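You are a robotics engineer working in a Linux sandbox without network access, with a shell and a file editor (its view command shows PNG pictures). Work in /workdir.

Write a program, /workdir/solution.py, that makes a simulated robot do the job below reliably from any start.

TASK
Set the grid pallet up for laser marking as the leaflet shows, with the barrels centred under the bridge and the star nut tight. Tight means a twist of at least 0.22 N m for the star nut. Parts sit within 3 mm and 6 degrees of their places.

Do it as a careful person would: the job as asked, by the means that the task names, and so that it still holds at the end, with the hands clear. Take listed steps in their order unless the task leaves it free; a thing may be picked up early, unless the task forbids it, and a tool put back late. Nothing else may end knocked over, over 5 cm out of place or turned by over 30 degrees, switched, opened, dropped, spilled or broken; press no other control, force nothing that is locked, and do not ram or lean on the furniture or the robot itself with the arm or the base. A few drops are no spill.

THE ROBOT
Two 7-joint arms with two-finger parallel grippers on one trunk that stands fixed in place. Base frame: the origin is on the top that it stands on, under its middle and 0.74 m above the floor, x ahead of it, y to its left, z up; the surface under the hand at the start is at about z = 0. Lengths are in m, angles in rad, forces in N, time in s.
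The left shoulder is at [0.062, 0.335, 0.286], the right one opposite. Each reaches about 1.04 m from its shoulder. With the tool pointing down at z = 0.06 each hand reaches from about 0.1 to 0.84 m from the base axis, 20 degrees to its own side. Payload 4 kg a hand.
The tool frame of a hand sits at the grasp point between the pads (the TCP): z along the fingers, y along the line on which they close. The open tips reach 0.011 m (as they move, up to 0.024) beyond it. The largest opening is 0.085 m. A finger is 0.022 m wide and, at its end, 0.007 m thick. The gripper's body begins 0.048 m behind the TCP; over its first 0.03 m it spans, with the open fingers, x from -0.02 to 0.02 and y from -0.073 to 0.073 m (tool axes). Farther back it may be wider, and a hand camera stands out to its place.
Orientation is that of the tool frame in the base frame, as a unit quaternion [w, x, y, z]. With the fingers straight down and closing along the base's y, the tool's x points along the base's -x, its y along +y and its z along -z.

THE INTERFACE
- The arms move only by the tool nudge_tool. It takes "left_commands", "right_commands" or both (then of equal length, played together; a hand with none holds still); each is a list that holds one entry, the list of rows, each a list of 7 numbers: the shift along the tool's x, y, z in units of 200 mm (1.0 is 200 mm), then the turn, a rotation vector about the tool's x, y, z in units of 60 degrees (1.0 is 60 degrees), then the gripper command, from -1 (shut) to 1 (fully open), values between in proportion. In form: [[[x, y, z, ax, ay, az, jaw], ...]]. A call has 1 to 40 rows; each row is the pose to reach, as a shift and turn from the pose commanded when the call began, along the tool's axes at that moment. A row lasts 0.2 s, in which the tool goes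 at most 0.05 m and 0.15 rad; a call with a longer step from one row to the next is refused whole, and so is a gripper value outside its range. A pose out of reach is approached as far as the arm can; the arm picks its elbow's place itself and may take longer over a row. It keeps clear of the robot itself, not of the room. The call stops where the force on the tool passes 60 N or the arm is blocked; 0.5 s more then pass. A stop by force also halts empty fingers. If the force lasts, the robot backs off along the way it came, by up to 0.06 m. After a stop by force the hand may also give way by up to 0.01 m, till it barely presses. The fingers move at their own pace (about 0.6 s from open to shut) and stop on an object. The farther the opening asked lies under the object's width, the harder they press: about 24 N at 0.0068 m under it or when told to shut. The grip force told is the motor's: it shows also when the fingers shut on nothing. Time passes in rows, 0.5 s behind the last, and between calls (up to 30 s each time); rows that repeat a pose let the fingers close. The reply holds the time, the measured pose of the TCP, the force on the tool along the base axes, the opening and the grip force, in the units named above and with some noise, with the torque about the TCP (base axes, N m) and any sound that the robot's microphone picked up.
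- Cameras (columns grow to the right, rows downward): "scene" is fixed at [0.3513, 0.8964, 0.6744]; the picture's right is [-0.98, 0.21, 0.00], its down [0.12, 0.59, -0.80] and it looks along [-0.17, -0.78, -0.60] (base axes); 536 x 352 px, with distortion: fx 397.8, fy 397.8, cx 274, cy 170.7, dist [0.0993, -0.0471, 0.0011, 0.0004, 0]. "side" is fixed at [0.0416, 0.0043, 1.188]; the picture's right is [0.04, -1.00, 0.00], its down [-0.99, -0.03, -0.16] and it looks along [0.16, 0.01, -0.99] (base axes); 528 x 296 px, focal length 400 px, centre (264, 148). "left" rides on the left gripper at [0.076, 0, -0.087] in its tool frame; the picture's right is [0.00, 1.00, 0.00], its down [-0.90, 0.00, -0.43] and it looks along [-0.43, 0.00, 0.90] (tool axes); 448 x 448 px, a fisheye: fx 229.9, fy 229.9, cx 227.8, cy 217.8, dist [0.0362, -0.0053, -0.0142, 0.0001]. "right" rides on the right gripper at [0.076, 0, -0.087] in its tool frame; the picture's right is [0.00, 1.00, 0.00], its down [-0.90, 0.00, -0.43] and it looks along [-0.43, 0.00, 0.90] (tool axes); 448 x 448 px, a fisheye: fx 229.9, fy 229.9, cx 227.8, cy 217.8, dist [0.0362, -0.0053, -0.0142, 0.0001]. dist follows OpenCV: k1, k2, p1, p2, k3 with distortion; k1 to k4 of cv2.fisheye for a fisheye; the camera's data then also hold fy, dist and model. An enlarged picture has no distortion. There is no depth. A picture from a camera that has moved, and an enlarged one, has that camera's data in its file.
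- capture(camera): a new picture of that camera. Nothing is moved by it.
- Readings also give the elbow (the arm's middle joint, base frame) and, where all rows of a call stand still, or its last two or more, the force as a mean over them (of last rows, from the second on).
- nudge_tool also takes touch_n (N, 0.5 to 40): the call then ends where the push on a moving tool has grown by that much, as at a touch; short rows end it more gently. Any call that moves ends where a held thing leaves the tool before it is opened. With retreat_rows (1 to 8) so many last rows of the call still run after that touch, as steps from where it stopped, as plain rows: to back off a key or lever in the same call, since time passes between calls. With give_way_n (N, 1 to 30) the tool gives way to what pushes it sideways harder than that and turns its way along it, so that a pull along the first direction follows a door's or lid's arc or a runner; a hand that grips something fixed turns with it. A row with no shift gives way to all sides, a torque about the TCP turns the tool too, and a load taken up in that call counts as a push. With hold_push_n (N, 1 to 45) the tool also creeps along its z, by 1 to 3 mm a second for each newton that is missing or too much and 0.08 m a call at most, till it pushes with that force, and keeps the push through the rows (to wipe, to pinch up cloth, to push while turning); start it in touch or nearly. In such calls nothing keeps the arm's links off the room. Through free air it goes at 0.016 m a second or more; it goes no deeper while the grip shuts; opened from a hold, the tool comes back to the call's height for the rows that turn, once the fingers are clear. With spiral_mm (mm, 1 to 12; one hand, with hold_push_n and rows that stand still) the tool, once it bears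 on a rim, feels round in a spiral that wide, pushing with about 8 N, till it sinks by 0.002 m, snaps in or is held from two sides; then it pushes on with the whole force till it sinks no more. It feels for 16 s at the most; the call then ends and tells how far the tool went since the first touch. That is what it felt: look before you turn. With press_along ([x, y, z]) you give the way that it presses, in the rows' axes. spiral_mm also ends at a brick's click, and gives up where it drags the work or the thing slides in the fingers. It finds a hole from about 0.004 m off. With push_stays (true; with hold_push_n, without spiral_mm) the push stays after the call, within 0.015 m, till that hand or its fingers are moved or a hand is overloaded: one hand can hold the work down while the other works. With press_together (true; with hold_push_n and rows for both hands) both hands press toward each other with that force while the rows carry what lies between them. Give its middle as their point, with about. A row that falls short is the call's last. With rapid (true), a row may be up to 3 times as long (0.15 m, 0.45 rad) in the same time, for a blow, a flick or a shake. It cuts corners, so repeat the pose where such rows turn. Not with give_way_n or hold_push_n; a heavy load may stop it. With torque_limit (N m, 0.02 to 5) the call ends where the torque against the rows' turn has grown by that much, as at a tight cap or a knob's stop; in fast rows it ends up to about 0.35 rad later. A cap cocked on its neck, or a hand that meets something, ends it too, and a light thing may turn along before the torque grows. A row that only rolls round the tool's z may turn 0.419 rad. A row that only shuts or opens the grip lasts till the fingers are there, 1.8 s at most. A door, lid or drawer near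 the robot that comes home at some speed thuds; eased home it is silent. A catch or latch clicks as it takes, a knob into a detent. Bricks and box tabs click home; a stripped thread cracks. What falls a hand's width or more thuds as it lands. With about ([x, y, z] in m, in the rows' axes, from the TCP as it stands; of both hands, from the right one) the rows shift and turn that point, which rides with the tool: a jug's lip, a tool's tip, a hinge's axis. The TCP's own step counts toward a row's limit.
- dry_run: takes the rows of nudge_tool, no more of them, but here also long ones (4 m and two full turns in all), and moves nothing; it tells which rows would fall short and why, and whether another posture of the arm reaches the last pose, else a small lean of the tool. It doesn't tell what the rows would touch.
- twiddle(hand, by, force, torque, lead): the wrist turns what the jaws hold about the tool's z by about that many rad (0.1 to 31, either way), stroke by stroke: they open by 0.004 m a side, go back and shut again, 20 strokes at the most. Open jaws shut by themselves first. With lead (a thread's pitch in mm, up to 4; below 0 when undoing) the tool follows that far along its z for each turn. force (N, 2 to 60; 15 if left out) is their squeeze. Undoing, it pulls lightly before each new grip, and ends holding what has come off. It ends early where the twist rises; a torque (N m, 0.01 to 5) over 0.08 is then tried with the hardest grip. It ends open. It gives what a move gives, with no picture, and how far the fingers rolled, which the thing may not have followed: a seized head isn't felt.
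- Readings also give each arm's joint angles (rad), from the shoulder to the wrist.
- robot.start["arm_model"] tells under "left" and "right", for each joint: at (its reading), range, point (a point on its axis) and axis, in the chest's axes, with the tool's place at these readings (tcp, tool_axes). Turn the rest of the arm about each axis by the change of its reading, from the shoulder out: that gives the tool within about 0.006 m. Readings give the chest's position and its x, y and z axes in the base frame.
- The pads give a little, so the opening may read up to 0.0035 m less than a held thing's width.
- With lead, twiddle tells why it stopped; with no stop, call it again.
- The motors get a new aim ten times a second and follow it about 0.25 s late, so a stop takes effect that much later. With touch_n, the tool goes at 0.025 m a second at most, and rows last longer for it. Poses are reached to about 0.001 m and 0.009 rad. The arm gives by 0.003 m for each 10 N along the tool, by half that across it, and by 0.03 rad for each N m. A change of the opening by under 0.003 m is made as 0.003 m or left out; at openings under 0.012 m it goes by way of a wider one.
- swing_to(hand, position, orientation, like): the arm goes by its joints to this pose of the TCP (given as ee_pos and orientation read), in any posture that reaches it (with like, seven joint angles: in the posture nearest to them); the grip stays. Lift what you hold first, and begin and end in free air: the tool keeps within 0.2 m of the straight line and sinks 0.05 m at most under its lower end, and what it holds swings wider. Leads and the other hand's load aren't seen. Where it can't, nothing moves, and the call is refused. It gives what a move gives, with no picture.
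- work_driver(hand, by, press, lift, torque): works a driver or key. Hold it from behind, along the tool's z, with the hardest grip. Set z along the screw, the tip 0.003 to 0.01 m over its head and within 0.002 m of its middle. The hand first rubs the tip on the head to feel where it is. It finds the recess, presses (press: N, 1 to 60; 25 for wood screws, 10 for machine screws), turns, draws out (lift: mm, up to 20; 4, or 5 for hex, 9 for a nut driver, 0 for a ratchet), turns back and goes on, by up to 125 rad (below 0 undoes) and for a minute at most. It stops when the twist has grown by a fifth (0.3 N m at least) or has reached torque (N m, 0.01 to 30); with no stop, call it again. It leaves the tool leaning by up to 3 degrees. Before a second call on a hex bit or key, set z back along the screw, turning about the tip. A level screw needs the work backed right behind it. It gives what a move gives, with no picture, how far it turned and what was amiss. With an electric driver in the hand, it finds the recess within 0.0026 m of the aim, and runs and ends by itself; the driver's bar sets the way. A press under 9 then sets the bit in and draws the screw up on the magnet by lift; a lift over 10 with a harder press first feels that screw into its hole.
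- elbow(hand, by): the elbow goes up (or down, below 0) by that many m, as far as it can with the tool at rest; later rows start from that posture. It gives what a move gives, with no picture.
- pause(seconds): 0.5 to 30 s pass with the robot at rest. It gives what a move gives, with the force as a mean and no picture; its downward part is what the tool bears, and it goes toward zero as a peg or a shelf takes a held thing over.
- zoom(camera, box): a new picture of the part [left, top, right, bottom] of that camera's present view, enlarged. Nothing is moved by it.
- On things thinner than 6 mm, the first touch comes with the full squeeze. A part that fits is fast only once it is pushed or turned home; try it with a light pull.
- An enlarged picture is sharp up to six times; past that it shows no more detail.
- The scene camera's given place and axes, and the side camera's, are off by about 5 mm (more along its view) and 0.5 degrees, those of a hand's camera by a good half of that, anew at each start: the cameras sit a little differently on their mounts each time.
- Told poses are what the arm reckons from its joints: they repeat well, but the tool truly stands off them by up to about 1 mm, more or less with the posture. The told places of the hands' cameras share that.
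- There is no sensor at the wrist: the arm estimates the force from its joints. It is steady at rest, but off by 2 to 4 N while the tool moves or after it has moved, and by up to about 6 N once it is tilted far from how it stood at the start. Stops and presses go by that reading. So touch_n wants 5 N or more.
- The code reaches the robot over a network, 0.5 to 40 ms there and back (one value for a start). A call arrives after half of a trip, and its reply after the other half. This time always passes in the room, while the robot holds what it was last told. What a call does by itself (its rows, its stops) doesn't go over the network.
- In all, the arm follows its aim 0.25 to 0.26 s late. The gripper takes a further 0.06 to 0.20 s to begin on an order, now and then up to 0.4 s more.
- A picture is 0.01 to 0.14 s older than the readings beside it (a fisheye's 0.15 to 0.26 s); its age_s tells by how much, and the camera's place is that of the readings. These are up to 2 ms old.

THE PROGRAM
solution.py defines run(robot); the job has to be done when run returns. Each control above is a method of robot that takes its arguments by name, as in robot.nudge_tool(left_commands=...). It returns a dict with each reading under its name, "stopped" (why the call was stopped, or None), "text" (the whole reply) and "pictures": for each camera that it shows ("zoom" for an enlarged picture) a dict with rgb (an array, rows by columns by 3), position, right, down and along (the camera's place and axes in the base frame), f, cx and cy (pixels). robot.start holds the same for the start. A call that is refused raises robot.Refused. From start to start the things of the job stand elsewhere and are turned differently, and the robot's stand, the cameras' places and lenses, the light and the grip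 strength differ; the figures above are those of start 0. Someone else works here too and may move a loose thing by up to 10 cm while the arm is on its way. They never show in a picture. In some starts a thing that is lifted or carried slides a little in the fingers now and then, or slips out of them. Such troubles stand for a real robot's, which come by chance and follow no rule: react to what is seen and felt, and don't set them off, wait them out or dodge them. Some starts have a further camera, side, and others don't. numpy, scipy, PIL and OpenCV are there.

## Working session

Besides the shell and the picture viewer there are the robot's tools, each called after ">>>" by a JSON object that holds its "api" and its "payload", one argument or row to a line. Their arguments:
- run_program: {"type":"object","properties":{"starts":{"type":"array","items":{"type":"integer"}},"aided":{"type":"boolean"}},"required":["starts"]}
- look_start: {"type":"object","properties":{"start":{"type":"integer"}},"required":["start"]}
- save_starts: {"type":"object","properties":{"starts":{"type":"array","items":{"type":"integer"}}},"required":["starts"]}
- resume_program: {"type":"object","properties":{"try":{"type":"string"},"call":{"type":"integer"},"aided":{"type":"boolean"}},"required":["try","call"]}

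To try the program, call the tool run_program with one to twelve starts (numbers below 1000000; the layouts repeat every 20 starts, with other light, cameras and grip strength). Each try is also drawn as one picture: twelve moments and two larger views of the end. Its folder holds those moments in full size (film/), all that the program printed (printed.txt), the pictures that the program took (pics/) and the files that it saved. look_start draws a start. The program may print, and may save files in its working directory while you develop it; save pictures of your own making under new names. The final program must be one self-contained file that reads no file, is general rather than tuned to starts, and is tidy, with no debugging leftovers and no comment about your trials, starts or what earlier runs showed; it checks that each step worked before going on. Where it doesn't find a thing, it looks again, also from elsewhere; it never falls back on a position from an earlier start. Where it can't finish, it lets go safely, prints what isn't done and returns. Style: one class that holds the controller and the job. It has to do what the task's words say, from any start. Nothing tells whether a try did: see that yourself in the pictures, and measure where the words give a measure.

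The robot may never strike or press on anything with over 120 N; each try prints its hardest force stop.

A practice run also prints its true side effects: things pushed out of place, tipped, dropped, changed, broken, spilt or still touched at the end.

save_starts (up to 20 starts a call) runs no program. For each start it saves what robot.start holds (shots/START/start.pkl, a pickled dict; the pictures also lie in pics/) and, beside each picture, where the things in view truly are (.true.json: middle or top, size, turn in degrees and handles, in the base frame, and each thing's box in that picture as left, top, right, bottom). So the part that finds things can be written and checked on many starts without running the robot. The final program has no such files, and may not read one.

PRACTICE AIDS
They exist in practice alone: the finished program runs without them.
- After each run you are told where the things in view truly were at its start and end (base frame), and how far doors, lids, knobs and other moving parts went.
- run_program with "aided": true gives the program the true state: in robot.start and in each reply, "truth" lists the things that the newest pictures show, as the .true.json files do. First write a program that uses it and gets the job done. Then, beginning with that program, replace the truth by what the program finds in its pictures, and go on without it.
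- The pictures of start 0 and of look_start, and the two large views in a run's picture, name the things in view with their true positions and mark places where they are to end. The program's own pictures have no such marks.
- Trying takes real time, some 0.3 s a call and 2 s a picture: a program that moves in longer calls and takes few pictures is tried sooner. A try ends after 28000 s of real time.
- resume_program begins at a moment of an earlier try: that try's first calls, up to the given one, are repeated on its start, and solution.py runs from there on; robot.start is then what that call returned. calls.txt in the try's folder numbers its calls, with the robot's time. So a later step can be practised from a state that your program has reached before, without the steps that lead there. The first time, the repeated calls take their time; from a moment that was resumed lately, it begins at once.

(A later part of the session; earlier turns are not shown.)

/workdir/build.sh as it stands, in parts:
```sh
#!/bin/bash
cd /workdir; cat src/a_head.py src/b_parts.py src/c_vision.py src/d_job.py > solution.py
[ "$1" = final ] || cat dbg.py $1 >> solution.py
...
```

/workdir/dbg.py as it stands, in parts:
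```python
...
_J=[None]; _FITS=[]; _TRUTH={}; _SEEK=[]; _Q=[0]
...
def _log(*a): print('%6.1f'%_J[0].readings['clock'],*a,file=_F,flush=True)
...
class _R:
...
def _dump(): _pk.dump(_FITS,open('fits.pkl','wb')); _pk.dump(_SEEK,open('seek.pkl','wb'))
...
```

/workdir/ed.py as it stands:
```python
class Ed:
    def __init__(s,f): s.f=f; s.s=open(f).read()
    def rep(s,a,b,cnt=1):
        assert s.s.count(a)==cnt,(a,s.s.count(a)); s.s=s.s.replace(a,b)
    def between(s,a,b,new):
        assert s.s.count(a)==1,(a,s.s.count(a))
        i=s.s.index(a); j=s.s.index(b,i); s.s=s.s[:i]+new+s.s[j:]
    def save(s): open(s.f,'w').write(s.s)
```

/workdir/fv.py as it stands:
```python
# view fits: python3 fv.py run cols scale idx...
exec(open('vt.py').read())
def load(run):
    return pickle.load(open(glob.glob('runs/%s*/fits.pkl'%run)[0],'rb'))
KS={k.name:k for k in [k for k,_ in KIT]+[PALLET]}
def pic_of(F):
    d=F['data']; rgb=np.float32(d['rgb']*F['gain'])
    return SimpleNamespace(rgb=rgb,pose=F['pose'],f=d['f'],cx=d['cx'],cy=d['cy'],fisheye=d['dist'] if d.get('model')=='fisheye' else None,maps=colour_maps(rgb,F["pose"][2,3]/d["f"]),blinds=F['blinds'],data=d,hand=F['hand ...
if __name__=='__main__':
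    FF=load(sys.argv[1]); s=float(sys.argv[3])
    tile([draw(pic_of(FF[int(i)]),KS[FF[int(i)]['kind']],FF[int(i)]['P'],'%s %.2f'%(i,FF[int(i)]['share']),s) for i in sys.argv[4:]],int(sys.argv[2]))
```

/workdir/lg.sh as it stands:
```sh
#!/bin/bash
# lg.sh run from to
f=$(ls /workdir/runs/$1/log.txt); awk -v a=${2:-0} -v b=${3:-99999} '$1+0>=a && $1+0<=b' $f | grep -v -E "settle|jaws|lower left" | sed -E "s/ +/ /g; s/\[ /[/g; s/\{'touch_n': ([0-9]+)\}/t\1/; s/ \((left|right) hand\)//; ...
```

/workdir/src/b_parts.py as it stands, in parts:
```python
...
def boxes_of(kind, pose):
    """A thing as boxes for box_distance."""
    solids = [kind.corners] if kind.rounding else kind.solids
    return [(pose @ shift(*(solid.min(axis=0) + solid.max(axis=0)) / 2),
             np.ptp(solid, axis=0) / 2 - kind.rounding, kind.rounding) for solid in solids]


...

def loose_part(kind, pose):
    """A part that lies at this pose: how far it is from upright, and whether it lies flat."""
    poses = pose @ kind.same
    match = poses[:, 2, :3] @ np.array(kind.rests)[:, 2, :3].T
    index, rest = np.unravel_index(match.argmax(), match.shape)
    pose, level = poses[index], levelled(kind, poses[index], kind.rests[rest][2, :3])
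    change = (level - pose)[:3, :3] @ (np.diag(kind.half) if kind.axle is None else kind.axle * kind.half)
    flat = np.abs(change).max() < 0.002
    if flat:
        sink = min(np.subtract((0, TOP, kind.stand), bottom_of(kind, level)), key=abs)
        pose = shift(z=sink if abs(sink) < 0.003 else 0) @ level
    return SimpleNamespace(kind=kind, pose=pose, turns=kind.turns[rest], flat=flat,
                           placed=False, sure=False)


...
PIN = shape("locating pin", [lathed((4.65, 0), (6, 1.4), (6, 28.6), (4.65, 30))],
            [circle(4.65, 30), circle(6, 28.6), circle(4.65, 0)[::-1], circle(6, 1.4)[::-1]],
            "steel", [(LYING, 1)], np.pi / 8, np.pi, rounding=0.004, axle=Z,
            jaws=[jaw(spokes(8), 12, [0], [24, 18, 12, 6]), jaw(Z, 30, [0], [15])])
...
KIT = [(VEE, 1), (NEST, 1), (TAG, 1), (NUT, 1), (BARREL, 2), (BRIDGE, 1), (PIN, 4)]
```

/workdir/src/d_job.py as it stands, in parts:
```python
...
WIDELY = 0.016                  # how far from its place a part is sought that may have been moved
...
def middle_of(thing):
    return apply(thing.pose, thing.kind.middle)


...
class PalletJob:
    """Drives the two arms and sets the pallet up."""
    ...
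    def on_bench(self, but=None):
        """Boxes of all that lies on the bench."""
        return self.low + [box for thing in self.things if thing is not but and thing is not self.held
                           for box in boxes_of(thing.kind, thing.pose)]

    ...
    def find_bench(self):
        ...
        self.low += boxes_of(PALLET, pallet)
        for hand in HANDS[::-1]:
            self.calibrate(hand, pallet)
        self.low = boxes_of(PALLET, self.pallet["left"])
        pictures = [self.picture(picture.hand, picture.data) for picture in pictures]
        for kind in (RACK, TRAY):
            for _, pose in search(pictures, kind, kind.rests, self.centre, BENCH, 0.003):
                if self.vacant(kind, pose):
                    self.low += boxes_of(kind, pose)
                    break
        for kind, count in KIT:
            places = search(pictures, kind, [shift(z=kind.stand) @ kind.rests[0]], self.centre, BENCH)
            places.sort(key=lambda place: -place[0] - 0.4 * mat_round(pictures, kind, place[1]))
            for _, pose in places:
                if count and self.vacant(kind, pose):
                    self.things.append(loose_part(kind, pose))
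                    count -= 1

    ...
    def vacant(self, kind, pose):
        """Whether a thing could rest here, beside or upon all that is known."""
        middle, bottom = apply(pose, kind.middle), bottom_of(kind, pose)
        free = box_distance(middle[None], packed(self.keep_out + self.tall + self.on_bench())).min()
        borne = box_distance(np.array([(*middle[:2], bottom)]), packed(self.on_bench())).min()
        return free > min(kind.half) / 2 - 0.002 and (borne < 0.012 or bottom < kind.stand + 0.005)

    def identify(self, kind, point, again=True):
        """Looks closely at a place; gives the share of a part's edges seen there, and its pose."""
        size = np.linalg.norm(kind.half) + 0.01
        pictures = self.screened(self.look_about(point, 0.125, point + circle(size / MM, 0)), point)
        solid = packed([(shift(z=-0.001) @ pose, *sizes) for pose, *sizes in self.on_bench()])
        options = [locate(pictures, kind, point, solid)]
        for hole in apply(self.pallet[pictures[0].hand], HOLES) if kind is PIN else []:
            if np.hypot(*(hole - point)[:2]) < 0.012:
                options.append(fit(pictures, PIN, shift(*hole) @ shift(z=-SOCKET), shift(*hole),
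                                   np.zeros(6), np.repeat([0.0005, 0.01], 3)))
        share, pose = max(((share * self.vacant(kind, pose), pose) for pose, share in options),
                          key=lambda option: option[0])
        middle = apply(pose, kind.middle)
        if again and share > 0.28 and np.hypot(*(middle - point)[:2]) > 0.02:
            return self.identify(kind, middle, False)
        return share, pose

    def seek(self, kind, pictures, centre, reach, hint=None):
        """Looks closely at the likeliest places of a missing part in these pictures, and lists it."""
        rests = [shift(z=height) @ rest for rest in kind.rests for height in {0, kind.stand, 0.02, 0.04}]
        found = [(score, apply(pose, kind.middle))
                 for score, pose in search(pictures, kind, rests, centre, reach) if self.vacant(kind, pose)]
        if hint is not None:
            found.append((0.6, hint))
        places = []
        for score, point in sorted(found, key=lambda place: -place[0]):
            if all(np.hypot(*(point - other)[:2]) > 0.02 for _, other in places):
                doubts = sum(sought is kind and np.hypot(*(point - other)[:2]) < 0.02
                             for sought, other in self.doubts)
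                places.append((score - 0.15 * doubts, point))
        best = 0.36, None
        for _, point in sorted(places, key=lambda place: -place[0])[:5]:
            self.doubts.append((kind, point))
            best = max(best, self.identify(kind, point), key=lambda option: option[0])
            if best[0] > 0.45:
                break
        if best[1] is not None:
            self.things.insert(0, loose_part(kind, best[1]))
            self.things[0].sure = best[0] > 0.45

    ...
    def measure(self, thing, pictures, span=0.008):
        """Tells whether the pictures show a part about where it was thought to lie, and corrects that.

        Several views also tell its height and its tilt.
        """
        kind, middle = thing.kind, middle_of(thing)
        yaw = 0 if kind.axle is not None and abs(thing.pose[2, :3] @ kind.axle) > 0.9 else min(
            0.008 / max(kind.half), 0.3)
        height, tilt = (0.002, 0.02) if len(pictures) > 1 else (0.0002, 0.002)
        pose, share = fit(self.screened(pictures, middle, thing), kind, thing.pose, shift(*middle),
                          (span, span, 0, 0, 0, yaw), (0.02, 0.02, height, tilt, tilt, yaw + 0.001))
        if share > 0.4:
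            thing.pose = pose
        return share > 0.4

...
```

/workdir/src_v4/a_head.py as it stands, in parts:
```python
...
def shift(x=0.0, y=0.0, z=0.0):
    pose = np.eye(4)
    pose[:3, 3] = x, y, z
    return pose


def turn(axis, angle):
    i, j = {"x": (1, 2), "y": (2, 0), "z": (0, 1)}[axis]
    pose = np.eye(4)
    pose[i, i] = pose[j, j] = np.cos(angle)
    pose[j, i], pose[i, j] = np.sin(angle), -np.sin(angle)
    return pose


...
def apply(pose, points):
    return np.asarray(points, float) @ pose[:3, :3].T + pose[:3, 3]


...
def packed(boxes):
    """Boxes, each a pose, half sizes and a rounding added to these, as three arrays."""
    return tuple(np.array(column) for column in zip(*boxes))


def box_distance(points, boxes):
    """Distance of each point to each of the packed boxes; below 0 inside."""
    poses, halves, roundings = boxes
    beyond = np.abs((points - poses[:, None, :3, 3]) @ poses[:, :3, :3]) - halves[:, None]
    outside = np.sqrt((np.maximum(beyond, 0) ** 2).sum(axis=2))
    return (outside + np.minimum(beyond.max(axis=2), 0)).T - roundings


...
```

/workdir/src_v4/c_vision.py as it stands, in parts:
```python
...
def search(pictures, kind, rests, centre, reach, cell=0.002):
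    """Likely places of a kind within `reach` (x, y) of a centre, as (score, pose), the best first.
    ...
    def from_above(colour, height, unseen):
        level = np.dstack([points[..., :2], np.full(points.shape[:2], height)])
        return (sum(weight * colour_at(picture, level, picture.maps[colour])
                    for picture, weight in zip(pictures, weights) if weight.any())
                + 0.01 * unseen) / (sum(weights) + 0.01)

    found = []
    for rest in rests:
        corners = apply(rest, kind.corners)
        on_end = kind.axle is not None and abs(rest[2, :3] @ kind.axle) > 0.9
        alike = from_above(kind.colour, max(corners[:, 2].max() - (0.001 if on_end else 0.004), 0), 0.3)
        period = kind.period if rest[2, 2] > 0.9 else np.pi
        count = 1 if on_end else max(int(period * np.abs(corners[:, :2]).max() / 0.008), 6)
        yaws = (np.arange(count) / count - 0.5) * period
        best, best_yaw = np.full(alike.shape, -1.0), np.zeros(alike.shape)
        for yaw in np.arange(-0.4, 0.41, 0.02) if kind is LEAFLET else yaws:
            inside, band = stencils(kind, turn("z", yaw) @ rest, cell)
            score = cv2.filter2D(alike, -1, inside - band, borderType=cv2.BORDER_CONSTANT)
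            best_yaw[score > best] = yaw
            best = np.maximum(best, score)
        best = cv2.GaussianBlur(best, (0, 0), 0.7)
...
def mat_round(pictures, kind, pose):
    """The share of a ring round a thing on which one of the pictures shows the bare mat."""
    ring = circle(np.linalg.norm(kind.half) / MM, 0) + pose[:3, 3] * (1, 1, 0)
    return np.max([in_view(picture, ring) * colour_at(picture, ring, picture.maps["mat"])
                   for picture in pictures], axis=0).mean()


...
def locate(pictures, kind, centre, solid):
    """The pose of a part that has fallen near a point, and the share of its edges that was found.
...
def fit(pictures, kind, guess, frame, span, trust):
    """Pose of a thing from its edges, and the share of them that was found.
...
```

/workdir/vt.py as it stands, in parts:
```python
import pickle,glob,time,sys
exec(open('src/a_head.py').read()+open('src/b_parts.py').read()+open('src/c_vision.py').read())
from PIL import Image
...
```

```bash
cd /workdir; ./lg.sh 026_start205 60 700 170 | grep -v "pallet share" | grep -v "TRAVEL.*True" | grep -E -v "nudge t" | sed -n '1,1p;17,48p'; echo; ./lg.sh 026_start207 60 420 170 | grep -v "pallet share" | grep -v "TRAVEL.*True" | grep -E -v "nudge t" | sed -n '1,1p;20,40p'; grep -h REFUSED runs/026*/log.txt | cut -c1-250 | head -3
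```

```text
 102.3 parts bl[473 286 14] ne[335 252 13] ta[289 -261 15] nu[419 -247 12] ba[291 -397 18] ba[291 -343 18] br[193 -467 9] pi[425 170 15] pi[161 122 15] pi[277 362 15] pi[
 181.1 fit#18 ng pin share 0.31 step [-8.2 3.6 -0. 0.1 -0. -0. ] [268.8 365.6 15. ] yaw -11.3 tilt 0.0
 181.1 LOST locating pin at [277. 362. 15.]
 203.7 SEEK#0 locating pin truth []
 230.8 locate#19 ng pin at [271. 212. 15.] share 0.26 [273.2 206.7 7.1] yaw -1.5 tilt 39.7
 261.9 locate#20 ng pin at [209. 380. 15.] share 0.43 [204.1 377.5 14.9] yaw -55.3 tilt 24.6
 290.5 locate#21 ng pin at [277. 362. 15.] share 0.13 [269.7 357.7 4.6] yaw -7.9 tilt 64.0
 311.0 locate#22 ng pin at [121. 300. 15.] share 0.00 [101.7 295. 15. ] yaw -163.9 tilt 0.2
 328.5 locate#23 ng pin at [145. 194. 6.] share 0.27 [158.8 210.6 15.7] yaw -7.4 tilt 0.5
 328.5 sought pi[204 377 14]T0t bl[473 286 14] ne[335 252 13] ta[289 -
 328.5 plan locating pin DETOUR [340. 438.] cost 2.6 left lean 0.60>0.17 w 12 open 32 grip [0.4 0.9 46.4] q7 0.0 -0.0 cpu 0.2
 344.9 fit#24 ng pin share 0.38 step [-0.2 -0.1 0. 0.3 0. -0. ] [203.9 377.5 14.9] yaw -55.3 tilt 24.6
 344.9 LOST locating pin at [204.1 377.5 14.9]
 360.9 SEEK#1 locating pin truth []
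 383.6 locate#25 ng pin at [272.1 215.5 15. ] share 0.23 [272.1 206.7 7.1] yaw 10.9 tilt 32.0
 413.8 locate#26 ng pin at [208.1 379.5 15. ] share 0.45 [204.5 377.7 14.8] yaw -36.9 tilt 22.1
 445.0 locate#27 ng pin at [124.1 349.5 15. ] share 0.00 [88.6 361.7 18.4] yaw 166.8 tilt 0.0
 464.4 locate#28 ng pin at [278.1 355.5 35. ] share 0.18 [264.5 360.2 1.2] yaw 87.7 tilt 10.0
 496.8 locate#29 ng pin at [92.1 387.5 15. ] share 0.00 [85.3 371.6 15. ] yaw 104.5 tilt 0.3
 496.8 sought pi[204 377 14]T0t bl[473 286 14] ne[335 252 13] ta[289 -
 496.8 plan locating pin DETOUR [340. 438.] cost 2.8 left lean 0.40>0.02 w 12 open 32 grip [-0.7 -0.7 45.5] q7 0.0 -0.0 cpu 0.2
 507.8 fit#30 ng pin share 0.37 step [-0. -0.1 -0. 0.2 0. -0. ] [204.5 377.6 14.8] yaw -36.9 tilt 22.1
 507.8 LOST locating pin at [204.5 377.7 14.8]
 523.7 SEEK#2 locating pin truth []
 547.5 locate#31 ng pin at [272.5 215.7 15. ] share 0.23 [272.2 205.2 6.6] yaw 3.1 tilt 36.1
 577.7 locate#32 ng pin at [208.5 379.7 15. ] share 0.44 [203.8 377.3 14.5] yaw -29.0 tilt 23.4
 608.8 locate#33 ng pin at [284.5 231.7 15. ] share 0.24 [272.9 206.2 6.9] yaw 20.0 tilt 38.1
 630.7 locate#34 ng pin at [278.5 353.7 35. ] share 0.18 [264.7 360. 1. ] yaw 86.8 tilt 12.0
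 651.8 locate#35 ng pin at [122.5 351.7 15. ] share 0.00 [90.6 340. 18.7] yaw -66.3 tilt 0.0
 651.8 sought pi[203 377 14]T0t bl[473 286 14] ne[335 252 13] ta[289 -
 651.8 plan locating pin DETOUR [340. 438.] cost 2.4 left lean 0.40>-0.01 w 12 open 32 grip [-1.2 -1.2 45.5] q7 -0.0 -0.0 cpu 0.2
 668.4 fit#36 ng pin share 0.36 step [0.3 -0.2 0. -0.1 -0.1 0. ] [204.1 377.1 14.5] yaw -29.0 tilt 23.4
 668.4 LOST locating pin at [203.8 377.3 14.5]

 101.8 parts bl[555 307 14] ne[393 321 13] ta[291 -252 15] nu[181 -260 12] ba[291 -398 18] ba[291 -344 18] br[455 -430 9] pi[309 175 15] pi[261 153 15] pi[335 267 15] pi[
 196.7 fit#20 ng pin share 0.65 step [0.3 -0.5 1.2 1. -1.9 0.1] [309.5 -19.7 55.2] yaw 22.5 tilt 0.2
 206.9 fit#22 ng pin share 0.76 step [-0.4 0.4 0. -0. 0. -0. ] [310. -19.9 23.4] yaw 22.6 tilt 0.0
 206.9 PUT locating pin tries 2
 206.9 plan locating pin FINAL cost 1.5 right lean -0.12>-0.12 w 12 open 32 grip [-0.8 -2. 45.1] q7 0.3 -0.2 cpu 0.5
 212.3 fit#23 ng pin share 0.34 step [-8.2 3.2 -0. 0.1 -0. -0. ] [268.8 366.2 15. ] yaw -11.3 tilt 0.0
 212.3 LOST locating pin at [277. 363. 15.]
 237.1 SEEK#0 locating pin truth []
 259.0 locate#24 ng pin at [269. 213. 15.] share 0.20 [267.2 208.8 0.2] yaw -94.9 tilt 10.6
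 279.0 locate#25 ng pin at [137. 355. 15.] share 0.11 [129.3 396.9 9. ] yaw -174.7 tilt 88.8
 298.3 locate#26 ng pin at [285. 287. 35.] share 0.00 [272. 292.3 4.4] yaw -25.0 tilt 90.0
 316.7 locate#27 ng pin at [281. 237. 15.] share 0.02 [266.9 217.9 3.7] yaw -50.1 tilt 77.2
 335.9 locate#28 ng pin at [277. 363. 15.] share 0.16 [264.4 360.3 0.4] yaw -48.6 tilt 10.1
 335.9 sought bl[555 307 14] ne[393 321 13] ta[291 -252 15] nu[181 -
 386.0 SEEK#1 locating pin truth []
 405.3 locate#29 ng pin at [303. -347. 6.] share 0.30 [291.4 -344.1 30. ] yaw 101.4 tilt 88.6
1941.0 REFUSED swing_to it found no way there; nothing moved
1945.9 REFUSED swing_to it found no way there; nothing moved
1950.4 REFUSED swing_to it found no way there; nothing moved
```

```bash
cd /workdir; cat fa.py sk5.py sv.py; ls runs/026_start205/pics | head -20
```

```text
# all views of fits: python3 fa.py run scale idx...
exec(open('fv.py').read().split("if __name__")[0])
FF=load(sys.argv[1]); s=float(sys.argv[2]); ims=[]
for i in sys.argv[3:]:
    F=FF[int(i)]
    for p in F['all']: ims.append(draw(pic_of(p),KS[F['kind']],F['P'],'%s %.2f'%(i,F['share']),s))
tile(ims,6 if s<.6 else 3)
exec(open('sv.py').read().split("if __name__")[0])
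S=pickle.load(open(glob.glob('runs/%s*/seek.pkl'%sys.argv[1])[0],'rb')); ims=[]
for i in sys.argv[2:]:
    s=S[int(i)]; k={k.name:k for k,_ in KIT}[s['kind']]; P=[pic_of(p) for p in s['pics']]; cell=max(s['reach'])/250
    a=ortho_(P,s['centre'],s['reach'],cell,0.02); b=ortho_(P,s['centre'],s['reach'],cell,0.02,k.colour); ims+=[a,b]
    print([(round(float(sc),2),np.int32(apply(p,k.middle)*1e3)) for sc,p in search(P,k,k.rests,s['centre'],s['reach'])[:4]])
tile(ims,2)
import pickle,glob,time,sys
exec(''.join(open('src/%s.py'%n).read() for n in('a_head','b_parts','c_vision','d_job')))
from ortho import tile
np.set_printoptions(precision=2,suppress=True,linewidth=170)
def pic_of(F):
    d=F['data']; rgb=np.float32(d['rgb']*F['gain'])
    return SimpleNamespace(rgb=rgb,pose=F['pose'],f=d['f'],cx=d['cx'],cy=d['cy'],fisheye=d['dist'] if d.get('model')=='fisheye' else None,maps=colour_maps(rgb,F["pose"][2,3]/d["f"]),blinds=list(F['blinds']),data=d,hand=F['hand'])
def load(n):
    S=pickle.load(open(glob.glob('runs/0*_start%d/sv.pkl'%(100+n))[0],'rb'))
    j=PalletJob(SimpleNamespace(start=S['start'])); j.centre=S['centre']; j.low=S['low']; j.keep_out=S['out']; j.tall=S['tall']; j.pallet=S['pallet']
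    j.keep_out[-1]=(j.keep_out[-1][0],(.1,.21,.08),.012)
    tr=S['truth']; tr=tr['things'] if isinstance(tr,dict) else tr
    return S,j,[pic_of(F) for F in S['pics']],tr
def ortho_(pictures,centre,reach,cell,z,key=None):
    x,y=(m+np.arange(-h,h,cell) for m,h in zip(centre,reach))
    pts=np.stack(np.broadcast_arrays(x,y[:,None],z),axis=-1); num=0; den=0
    for p in pictures:
        d=np.linalg.norm(pts-p.pose[:3,3],axis=-1); w=(in_view(p,pts,0.004)*(p.pose[2,3]/d)**3/d)**2
        v=colour_at(p,pts,None if key is None else np.dstack([p.maps[key]*255]*3))
        num=num+w[...,None]*v; den=den+w[...,None]
    return np.ascontiguousarray(np.uint8(np.clip(num/(den+.01),0,255)).transpose(1,0,2)[::-1,::-1])
if __name__=='__main__':
  for n in map(int,sys.argv[1:]) if sys.argv[1:] else range(20):
    S,j,pics,tr=load(n); out=''
    for kind,count in KIT:
        T=np.array([t['centre'] for t in tr if t['name']==kind.name]); good=[]; bad=[]
        for sc,pose in search(pics,kind,[shift(z=kind.stand)@kind.rests[0]],j.centre,BENCH):
            if not j.vacant(kind,pose): continue
            if kind is PIN: sc+=0.4*(mat_round(pics,kind,pose)-1)
            d=np.hypot(*(T-pose[:3,3])[:,:2].T).min()
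            if d<0.012: good.append((sc,d)); j.things.append(loose_part(kind,pose))
            else: bad.append((sc,pose))
        good.sort(reverse=True); bad.sort(key=lambda b:-b[0]); flag='!' if len(good)<count or bad and bad[0][0]>good[count-1][0]-0.1 else ' '
        out+=' |%s%s %s'%(flag,kind.name.split()[-1][:3],','.join('%d'%(100*s) for s,_ in good)+'/'+('%d'%(100*bad[0][0]) if bad else '-')+('%s'%np.int32(bad[0][1][:2,3]*1e3) if bad and flag=='!' else '')+(' e%d'%(1e3*max(d for _,d in good)) if good and max(d for _,d in good)>.005 else ''))
    print(n,out[out.rindex('|'):],flush=True)
000_left.json
000_left.png
000_right.json
000_right.png
000_scene.json
000_scene.png
000_side.json
000_side.png
007_left.json
007_left.png
011_left.json
011_left.png
014_left.json
014_left.png
018_left.json
018_left.png
021_right.json
021_right.png
025_right.json
025_right.png
```

```bash
cd /workdir; python3 fa.py 026_start205 0.75 20 24 18 && cp m.png m1.png; python3 sk5.py 026_start207 1
```

```text
[(0.84, array([275, 363,  15], dtype=int32)), (0.8, array([ 303, -346,    6], dtype=int32)), (0.78, array([ 487, -254,   15], dtype=int32)), (0.73, array([ 321, -346,   15], dtype=int32))]
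```

View /workdir/m1.png

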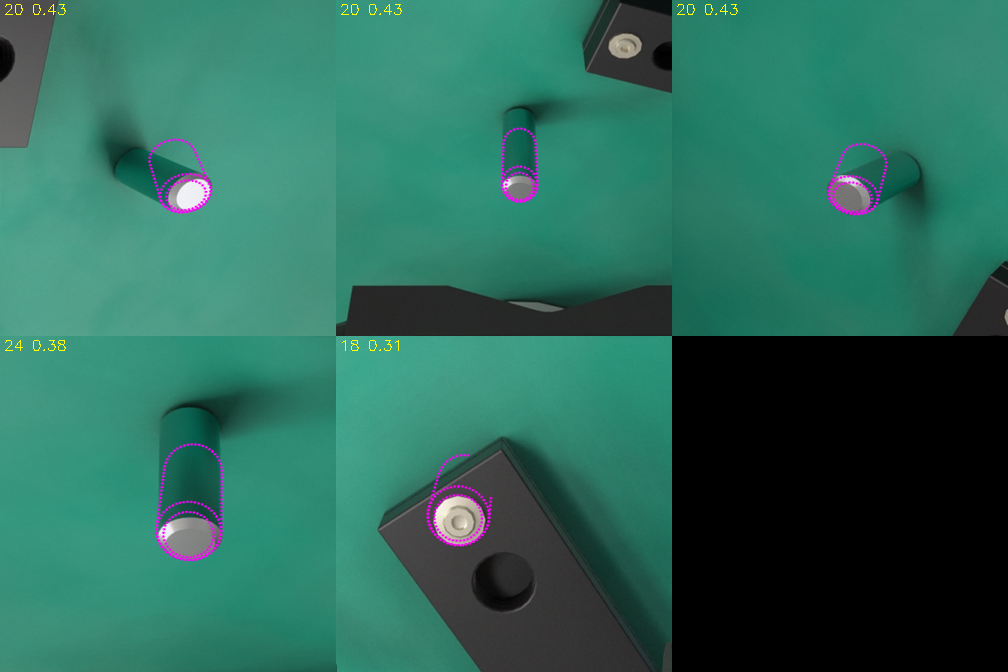

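View /workdir/m.png

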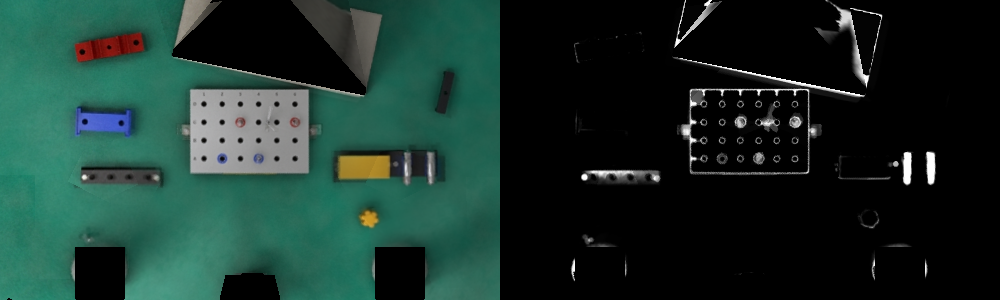

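```bash
cd /workdir; python3 - <<'E'
from ed import Ed
e=Ed('src/b_parts.py')
e.rep('''def loose_part(kind, pose):''','''def on_end(kind, pose):
    """Whether a round part stands on one of its ends."""
    return kind.axle is not None and abs(pose[2, :3] @ kind.axle) > 0.9


def loose_part(kind, pose):''')
e.save()
e=Ed('src/c_vision.py')
e.rep('''        corners = apply(rest, kind.corners)
        on_end = kind.axle is not None and abs(rest[2, :3] @ kind.axle) > 0.9
        alike = from_above(kind.colour, max(corners[:, 2].max() - (0.001 if on_end else 0.004), 0), 0.3)
''','''        corners, disc = apply(rest, kind.corners), on_end(kind, rest)
        alike = from_above(kind.colour, max(corners[:, 2].max() - (0.001 if disc else 0.004), 0), 0.3)
''')
e.rep("count = 1 if on_end else","count = 1 if disc else")
e.save()
e=Ed('src/d_job.py')
e.rep('''        yaw = 0 if kind.axle is not None and abs(thing.pose[2, :3] @ kind.axle) > 0.9 else min(
            0.008 / max(kind.half), 0.3)
''','''        yaw = 0 if on_end(kind, thing.pose) else min(0.008 / max(kind.half), 0.3)
''')
e.rep('''        options = [locate(pictures, kind, point, solid)]
''','''        options = [locate(pictures, kind, point, solid)]
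        for rest in kind.rests:
            if on_end(kind, rest):      # its sides then mirror the mat, and only its edges tell
                options.append(fit(pictures, kind, shift(*point[:2]) @ rest, shift(*point),
                                   (WIDELY, WIDELY, 0, 0, 0, 0), (0.02, 0.02, 0.0005, 0.005, 0.005, 0.001)))
''')
e.rep('''                    self.low += boxes_of(kind, pose)
                    break
''','''                    self.low += boxes_of(kind, pose)
                    self.keep_out += boxes_of(kind, shift(z=0.003) @ pose)
                    break
''')
e.save()
E
cat > up.py <<'E'
# upright-pin hypothesis on all logged locates of pins
exec(open('fv.py').read().split("if __name__")[0])
for run in sys.argv[1:]:
    FF=load(run); out=[]
    for i,F in enumerate(FF):
        if 'centre' in F and F['kind']=='locating pin':
            P=[pic_of(p) for p in F['all']]; pt=F['centre']
            pose,sh=fit(P,PIN,shift(*pt[:2])@PIN.rests[0],shift(*pt),(.016,.016,0,0,0,0),(0.02, 0.02, 0.0005, 0.005, 0.005, 0.001))
            out.append((round(float(sh),2),round(float(F['share']),2),np.int32(pose[:2,3]*1e3).tolist()))
    out.sort(reverse=True); print(run,len(out),out[:12])
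E
cat fv.py | head -20; python3 up.py 026_start205 026_start207 024_start122 024_start123 024_start124 024_start126
```

```text
# view fits: python3 fv.py run cols scale idx...
exec(open('vt.py').read())
def load(run):
    return pickle.load(open(glob.glob('runs/%s*/fits.pkl'%run)[0],'rb'))
KS={k.name:k for k in [k for k,_ in KIT]+[PALLET]}
def pic_of(F):
    d=F['data']; rgb=np.float32(d['rgb']*F['gain'])
    return SimpleNamespace(rgb=rgb,pose=F['pose'],f=d['f'],cx=d['cx'],cy=d['cy'],fisheye=d['dist'] if d.get('model')=='fisheye' else None,maps=colour_maps(rgb,F["pose"][2,3]/d["f"]),blinds=F['blinds'],data=d,hand=F['hand'])
if __name__=='__main__':
    FF=load(sys.argv[1]); s=float(sys.argv[3])
    tile([draw(pic_of(FF[int(i)]),KS[FF[int(i)]['kind']],FF[int(i)]['P'],'%s %.2f'%(i,FF[int(i)]['share']),s) for i in sys.argv[4:]],int(sys.argv[2]))
026_start205 91 [(0.78, 0.45, [208, 379]), (0.78, 0.44, [208, 379]), (0.78, 0.43, [208, 379]), (0.77, 0.1, [208, 379]), (0.3, 0.24, [270, 218]), (0.3, 0.23, [270, 218]), (0.29, 0.26, [270, 218]), (0.27, 0.18, [268, 350]), (0.27, 0.18, [267, 349]), (0.27, 0.13, [267, 350]), (0.25, 0.3, [261, -348]), (0.25, 0.27, [158, 210])]
026_start207 74 [(0.54, 0.0, [136, 354]), (0.53, 0.11, [137, 353]), (0.53, 0.0, [136, 355]), (0.28, 0.16, [267, 350]), (0.27, 0.2, [271, 218]), (0.26, 0.32, [295, -331]), (0.26, 0.28, [295, -331]), (0.24, 0.02, [269, 313]), (0.24, 0.02, [269, 232]), (0.24, 0.0, [270, 274]), (0.23, 0.3, [265, -347]), (0.23, 0.0, [269, 313])]
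024_start122 6 [(0.72, 0.7, [145, 35]), (0.27, 0.7, [261, 6]), (0.26, 0.04, [344, -148]), (0.23, 0.65, [244, 126]), (0.21, 0.55, [339, -231]), (0.18, 0.29, [327, 86])]
024_start123 3 [(0.37, 0.37, [383, 248]), (0.22, 0.48, [339, 70]), (0.19, 0.3, [337, 189])]
024_start124 7 [(0.35, 0.36, [422, 148]), (0.3, 0.64, [312, -42]), (0.24, 0.19, [469, 134]), (0.22, 0.25, [421, 111]), (0.2, 0.62, [311, -3]), (0.17, 0.23, [376, 38]), (0.12, 0.24, [394, -203])]
024_start126 8 [(0.32, 0.38, [263, 138]), (0.23, 0.25, [378, 189]), (0.21, 0.45, [354, -10]), (0.17, 0.59, [296, 64]), (0.07, 0.21, [528, -185]), (0.05, 0.17, [530, 154]), (0.05, 0.06, [530, -156]), (0.02, 0.18, [389, -49])]
```

```bash
cd /workdir; cat > sk6.py <<'E'
exec(open('sv.py').read().split("if __name__")[0])
KS={k.name:k for k,_ in KIT}
def ranks(s,T):
    kind=KS[s['kind']]; P=[pic_of(p) for p in s['pics']]
    j=PalletJob.__new__(PalletJob); j.low=s['boxes']; j.things=[]; j.held=None; j.tall=[]; j.keep_out=list(s['out'])
    j.keep_out+=[(shift(z=.003)@b[0],b[1],b[2]) for b in s['boxes'] if abs(b[1][0]-.085)<1e-4]
    rests=[shift(z=h)@r for r in kind.rests for h in {0,kind.stand,.02,.04}]
    found=[(sc,mat_round(P,kind,shift(*apply(p,kind.middle))),apply(p,kind.middle)) for sc,p in search(P,kind,rests,s['centre'],s['reach']) if j.vacant(kind,p)]
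    out=[]
    for f in (lambda sc,m:sc,lambda sc,m:sc+.3*m**4,lambda sc,m:sc+.4*m):
        pl=[]
        for sc,m,p in sorted(found,key=lambda x:-f(*x[:2])):
            if all(np.hypot(*(p-q)[:2])>.02 for q in pl): pl.append(p)
        r=[i for i,p in enumerate(pl) if np.hypot(*(p[:2]-T[:2]))<.02+max(kind.half)*.3]
        out.append(r[0] if r else None)
    return out,len(pl)
for run,T,idx in (('026_start205',(.207,.379),(0,4,5,6)),('026_start207',(.137,.354),(0,1,2,3))):
    S=pickle.load(open('runs/%s/seek.pkl'%run,'rb'))
    for i in idx: print(run,i,len(S[i]['pics']),ranks(S[i],np.array(T)),flush=True)
for f in sorted(glob.glob('runs/024*/seek.pkl')):
    for i,s in enumerate(pickle.load(open(f,'rb'))):
        T=[np.array(t['centre']) for t in s['truth'] or [] if t['name']==s['kind']]
        T=[t for t in T if not any(np.linalg.norm(b[0][:3,3]-t)<.006 for b in s['boxes'])]
        if len(T)==1: print(f[5:17],i,s['kind'],np.int32(T[0]*1e3),ranks(s,T[0]),flush=True)
E
python3 sk6.py
```

```text
026_start205 0 3 ([0, 0, 0], 12)
026_start205 4 8 ([8, 4, 4], 69)
026_start205 5 8 ([21, 2, 3], 71)
026_start205 6 8 ([0, 0, 0], 63)
026_start207 0 3 ([0, 0, 0], 11)
026_start207 1 8 ([4, 1, 1], 50)
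026_start207 2 8 ([3, 0, 0], 53)
026_start207 3 8 ([0, 0, 0], 47)
024_start122 0 locating pin [146  36  15] ([1, 0, 0], 16)
024_start122 1 locating pin [ 341 -230    6] ([0, 0, 0], 26)
024_start122 2 locating pin [245 129   6] ([0, 0, 0], 20)
024_start122 3 locating pin [274  14  35] ([1, 2, 2], 22)
024_start122 4 vee block [368 205  35] ([0, 0, 0], 6)
024_start122 5 blank tag [ 259 -201   17] ([0, 0, 0], 1)
024_start122 6 clamp bridge [ 411 -255   10] ([1, 0, 0], 29)
024_start123 0 locating pin [348  69  26] ([1, 1, 4], 28)
024_start123 1 sensor barrel [337  -2  54] ([6, 6, 15], 44)
024_start123 2 sensor barrel [318  -1  50] ([14, 14, 29], 56)
024_start123 3 clamp bridge [360 -96  20] ([7, 8, 8], 30)
024_start123 4 clamp bridge [360 -96  20] ([1, 7, 2], 56)
024_start123 5 clamp bridge [359 -97  20] ([4, 4, 4], 28)
024_start123 6 star nut [430 -90  13] ([0, 0, 0], 1)
024_start124 0 locating pin [303   7  35] ([3, 3, 11], 23)
024_start124 1 locating pin [319 -33  35] ([2, 3, 9], 23)
024_start124 2 vee block [190 135  21] ([0, 0, 0], 6)
024_start124 3 blank tag [ 314 -196   22] ([0, 0, 0], 1)
024_start124 4 sensor barrel [ 372 -409    9] ([0, 0, 0], 27)
024_start124 5 sensor barrel [ 349 -395    9] ([0, 0, 0], 23)
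024_start124 6 clamp bridge [ 415 -238   20] ([2, 4, 4], 28)
024_start126 0 locating pin [356   0  26] ([0, 0, 8], 24)
024_start126 1 locating pin [298  64  35] ([2, 2, 3], 25)
024_start126 2 vee block [489  66  14] ([0, 0, 0], 8)
024_start126 3 clamp bridge [454 -60  30] ([0, 0, 0], 31)
```

```bash
cd /workdir; python3 - <<'E'
from ed import Ed
e=Ed('src/d_job.py')
e.rep('''        found = [(score, apply(pose, kind.middle))
                 for score, pose in search(pictures, kind, rests, centre, reach) if self.vacant(kind, pose)]
        if hint is not None:
            found.append((0.6, hint))
''','''        found = [] if hint is None else [(0.6, hint)]
        for score, pose in search(pictures, kind, rests, centre, reach):
            if self.vacant(kind, pose):
                alone = on_end(kind, pose) * mat_round(pictures, kind, pose) ** 4
                found.append((score + 0.3 * alone, apply(pose, kind.middle)))
''')
e.save()
E
cat > x_move.py <<'E'

def run(robot):
    j=PalletJob(_R(robot)); _J[0]=j
    rng=np.random.default_rng(int(robot.start['pictures']['left']['rgb'].sum()))
    done=set(); t0=PalletJob.take
    def take(s,thing,step):
        if id(step) not in done and rng.random()<.55:
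            rest=[t for t in s.things if t is not thing]; allt=s.things; s.things=rest
            for _ in range(50):
                r=rng.uniform(.008,.1); a=rng.uniform(0,6.28); m=middle_of(thing)
                P=shift(r*np.cos(a),r*np.sin(a))@shift(*m)@turn('z',rng.uniform(-.5,.5))@shift(*-m)@thing.pose
                if box_distance(apply(P,thing.kind.corners),packed(s.tall+s.keep_out[:3]+[b for b in s.on_bench() if b[1][2]>.003])).min()>.005:
                    thing.pose=P; _log('INJECT',thing.kind.name,'moved %.0f'%(r*1e3)); break
            s.things=allt
        done.add(id(step)); return t0(s,thing,step)
    PalletJob.take=take
    try: j.run()
    except Exception:
        import traceback; traceback.print_exc(file=_sys.stdout)
    _dump()
E
./build.sh x_move.py
```

```text
1562 solution.py
```

>>> {"api": "run_program", "payload": {
  "starts": [205,207,210,213],
  "aided": true
}}

```text
start 205: the program ran to its end; ended at 3691 s after 1559 calls; force stops 0; side effects: none; picture: runs/027_start205/film.png
truly, at the start (base frame, m): locating pin middle [0.159, 0.211, 0.015], turned 159.0 degrees; locating pin middle [0.423, 0.171, 0.015], turned -138.0 degrees; locating pin middle [0.207, 0.379, 0.015], turned -129.0 degrees; locating pin middle [0.161, 0.122, 0.015], turned -19.0 degrees; sensor barrel middle [0.29, -0.347, 0.018], turned -90.0 degrees; sensor barrel middle [0.29, -0.399, 0.018], turned -90.0 degrees; plate nest middle [0.331, 0.253, 0.013], turned -106.0 degrees; vee block middle [0.47, 0.288, 0.014], turned -56.0 degrees; blank tag middle [0.289, -0.261, 0.016], turned -88.0 degrees; clamp bridge middle [0.192, -0.469, 0.01], turned -40.0 degrees; star nut middle [0.418, -0.25, 0.013], turned 52.0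 degrees; leaflet middle [0.62, -0.057, 0.133], turned -91.0 degrees
truly, at the end (base frame, m): sensor barrel middle [0.39, -0.011, 0.053], turned -90.0 degrees; sensor barrel middle [0.39, -0.071, 0.053], turned -90.0 degrees; plate nest middle [0.311, 0.02, 0.033], turned -90.0 degrees; vee block middle [0.389, -0.041, 0.034], turned 90.0 degrees; blank tag middle [0.31, 0.019, 0.044], turned -90.0 degrees; clamp bridge middle [0.192, -0.469, 0.01], turned -40.0 degrees; star nut middle [0.418, -0.25, 0.013], turned 52.0 degrees
Not done: the clamp bridge could not be put in its place. Still to be set up: clamp bridge, star nut.

start 207: the program ran to its end; ended at 1295 s after 587 calls; force stops 0; side effects: none; picture: runs/027_start207/film.png
truly, at the start (base frame, m): locating pin middle [0.309, 0.173, 0.015], turned 19.0 degrees; locating pin middle [0.137, 0.354, 0.015], turned 156.0 degrees; locating pin middle [0.334, 0.264, 0.015], turned 72.0 degrees; locating pin middle [0.259, 0.153, 0.015], turned -112.0 degrees; sensor barrel middle [0.29, -0.347, 0.018], turned -90.0 degrees; sensor barrel middle [0.29, -0.399, 0.018], turned -90.0 degrees; plate nest middle [0.39, 0.321, 0.013], turned 88.0 degrees; vee block middle [0.555, 0.308, 0.014], turned -80.0 degrees; blank tag middle [0.29, -0.253, 0.016], turned -90.0 degrees; clamp bridge middle [0.455, -0.431, 0.01], turned -13.0 degrees; star nut middle [0.179, -0.264, 0.013], turned 17.0 degrees; leaflet middle [0.583, -0.064, 0.133], turned -102.0 degrees
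truly, at the end (base frame, m): locating pin middle [0.39, 0.02, 0.023], turned 121.0 degrees; locating pin middle [0.39, -0.1, 0.023], turned 137.0 degrees; sensor barrel middle [0.39, -0.01, 0.052], turned 90.0 degrees; sensor barrel middle [0.39, -0.07, 0.052], turned -90.0 degrees; plate nest middle [0.31, 0.02, 0.033], turned -90.0 degrees; vee block middle [0.391, -0.04, 0.034], turned 90.0 degrees; blank tag middle [0.31, 0.02, 0.044], turned -90.0 degrees; clamp bridge middle [0.39, -0.04, 0.061], turned 90.0 degrees; star nut middle [0.39, -0.04, 0.083], turned -133.0 degrees

start 210: the program ran to its end; ended at 1214 s after 577 calls; force stops 0; side effects: none; picture: runs/027_start210/film.png
truly, at the start (base frame, m): locating pin middle [0.464, 0.339, 0.015], turned 174.0 degrees; locating pin middle [0.507, 0.491, 0.015], turned -166.0 degrees; locating pin middle [0.455, 0.292, 0.015], turned -143.0 degrees; locating pin middle [0.546, 0.37, 0.015], turned 121.0 degrees; sensor barrel middle [0.29, -0.247, 0.018], turned -90.0 degrees; sensor barrel middle [0.29, -0.299, 0.018], turned -90.0 degrees; plate nest middle [0.309, 0.33, 0.013], turned -104.0 degrees; vee block middle [0.339, 0.553, 0.014], turned 73.0 degrees; blank tag middle [0.293, -0.162, 0.016], turned -87.0 degrees; clamp bridge middle [0.15, -0.074, 0.01], turned -35.0 degrees; star nut middle [0.162, -0.282, 0.013], turned -32.0 degrees; leaflet middle [0.61, 0.037, 0.133], turned -86.0 degrees
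truly, at the end (base frame, m): locating pin middle [0.31, 0.16, 0.023], turned -122.0 degrees; locating pin middle [0.39, 0.12, 0.023], turned 77.0 degrees; locating pin middle [0.39, 0.0, 0.023], turned 107.0 degrees; sensor barrel middle [0.39, 0.09, 0.052], turned -90.0 degrees; sensor barrel middle [0.39, 0.03, 0.052], turned 90.0 degrees; plate nest middle [0.31, 0.12, 0.033], turned -90.0 degrees; vee block middle [0.39, 0.06, 0.034], turned 90.0 degrees; blank tag middle [0.31, 0.12, 0.044], turned -90.0 degrees; clamp bridge middle [0.39, 0.059, 0.061], turned 90.0 degrees; star nut middle [0.39, 0.06, 0.083], turned -134.0 degrees

start 213: the program ran to its end; ended at 1331 s after 634 calls; force stops 0; side effects: none; picture: runs/027_start213/film.png
truly, at the start (base frame, m): locating pin middle [0.215, 0.056, 0.015], turned 77.0 degrees; locating pin middle [0.391, 0.188, 0.015], turned -19.0 degrees; locating pin middle [0.192, 0.26, 0.015], turned -96.0 degrees; locating pin middle [0.225, 0.164, 0.015], turned -63.0 degrees; sensor barrel middle [0.29, -0.297, 0.018], turned -90.0 degrees; sensor barrel middle [0.29, -0.349, 0.018], turned -90.0 degrees; plate nest middle [0.363, 0.405, 0.013], turned -143.0 degrees; vee block middle [0.493, 0.377, 0.014], turned -75.0 degrees; blank tag middle [0.29, -0.203, 0.016], turned -90.0 degrees; clamp bridge middle [0.393, -0.358, 0.01], turned -77.0 degrees; star nut middle [0.072, -0.109, 0.013], turned 38.0 degrees; leaflet middle [0.572, -0.076, 0.133], turned -90.0 degrees
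truly, at the end (base frame, m): locating pin middle [0.39, 0.07, 0.023], turned 178.0 degrees; locating pin middle [0.39, -0.05, 0.023], turned 30.0 degrees; sensor barrel middle [0.39, 0.039, 0.052], turned -90.0 degrees; sensor barrel middle [0.39, -0.021, 0.052], turned -90.0 degrees; plate nest middle [0.31, 0.07, 0.033], turned -90.0 degrees; vee block middle [0.39, 0.009, 0.034], turned -90.0 degrees; blank tag middle [0.31, 0.07, 0.044], turned -90.0 degrees; clamp bridge middle [0.39, 0.011, 0.062], turned 90.0 degrees; star nut middle [0.39, 0.01, 0.083], turned -120.0 degrees
Not done: the star nut could not be screwed down tight. Still to be set up: star nut.
```

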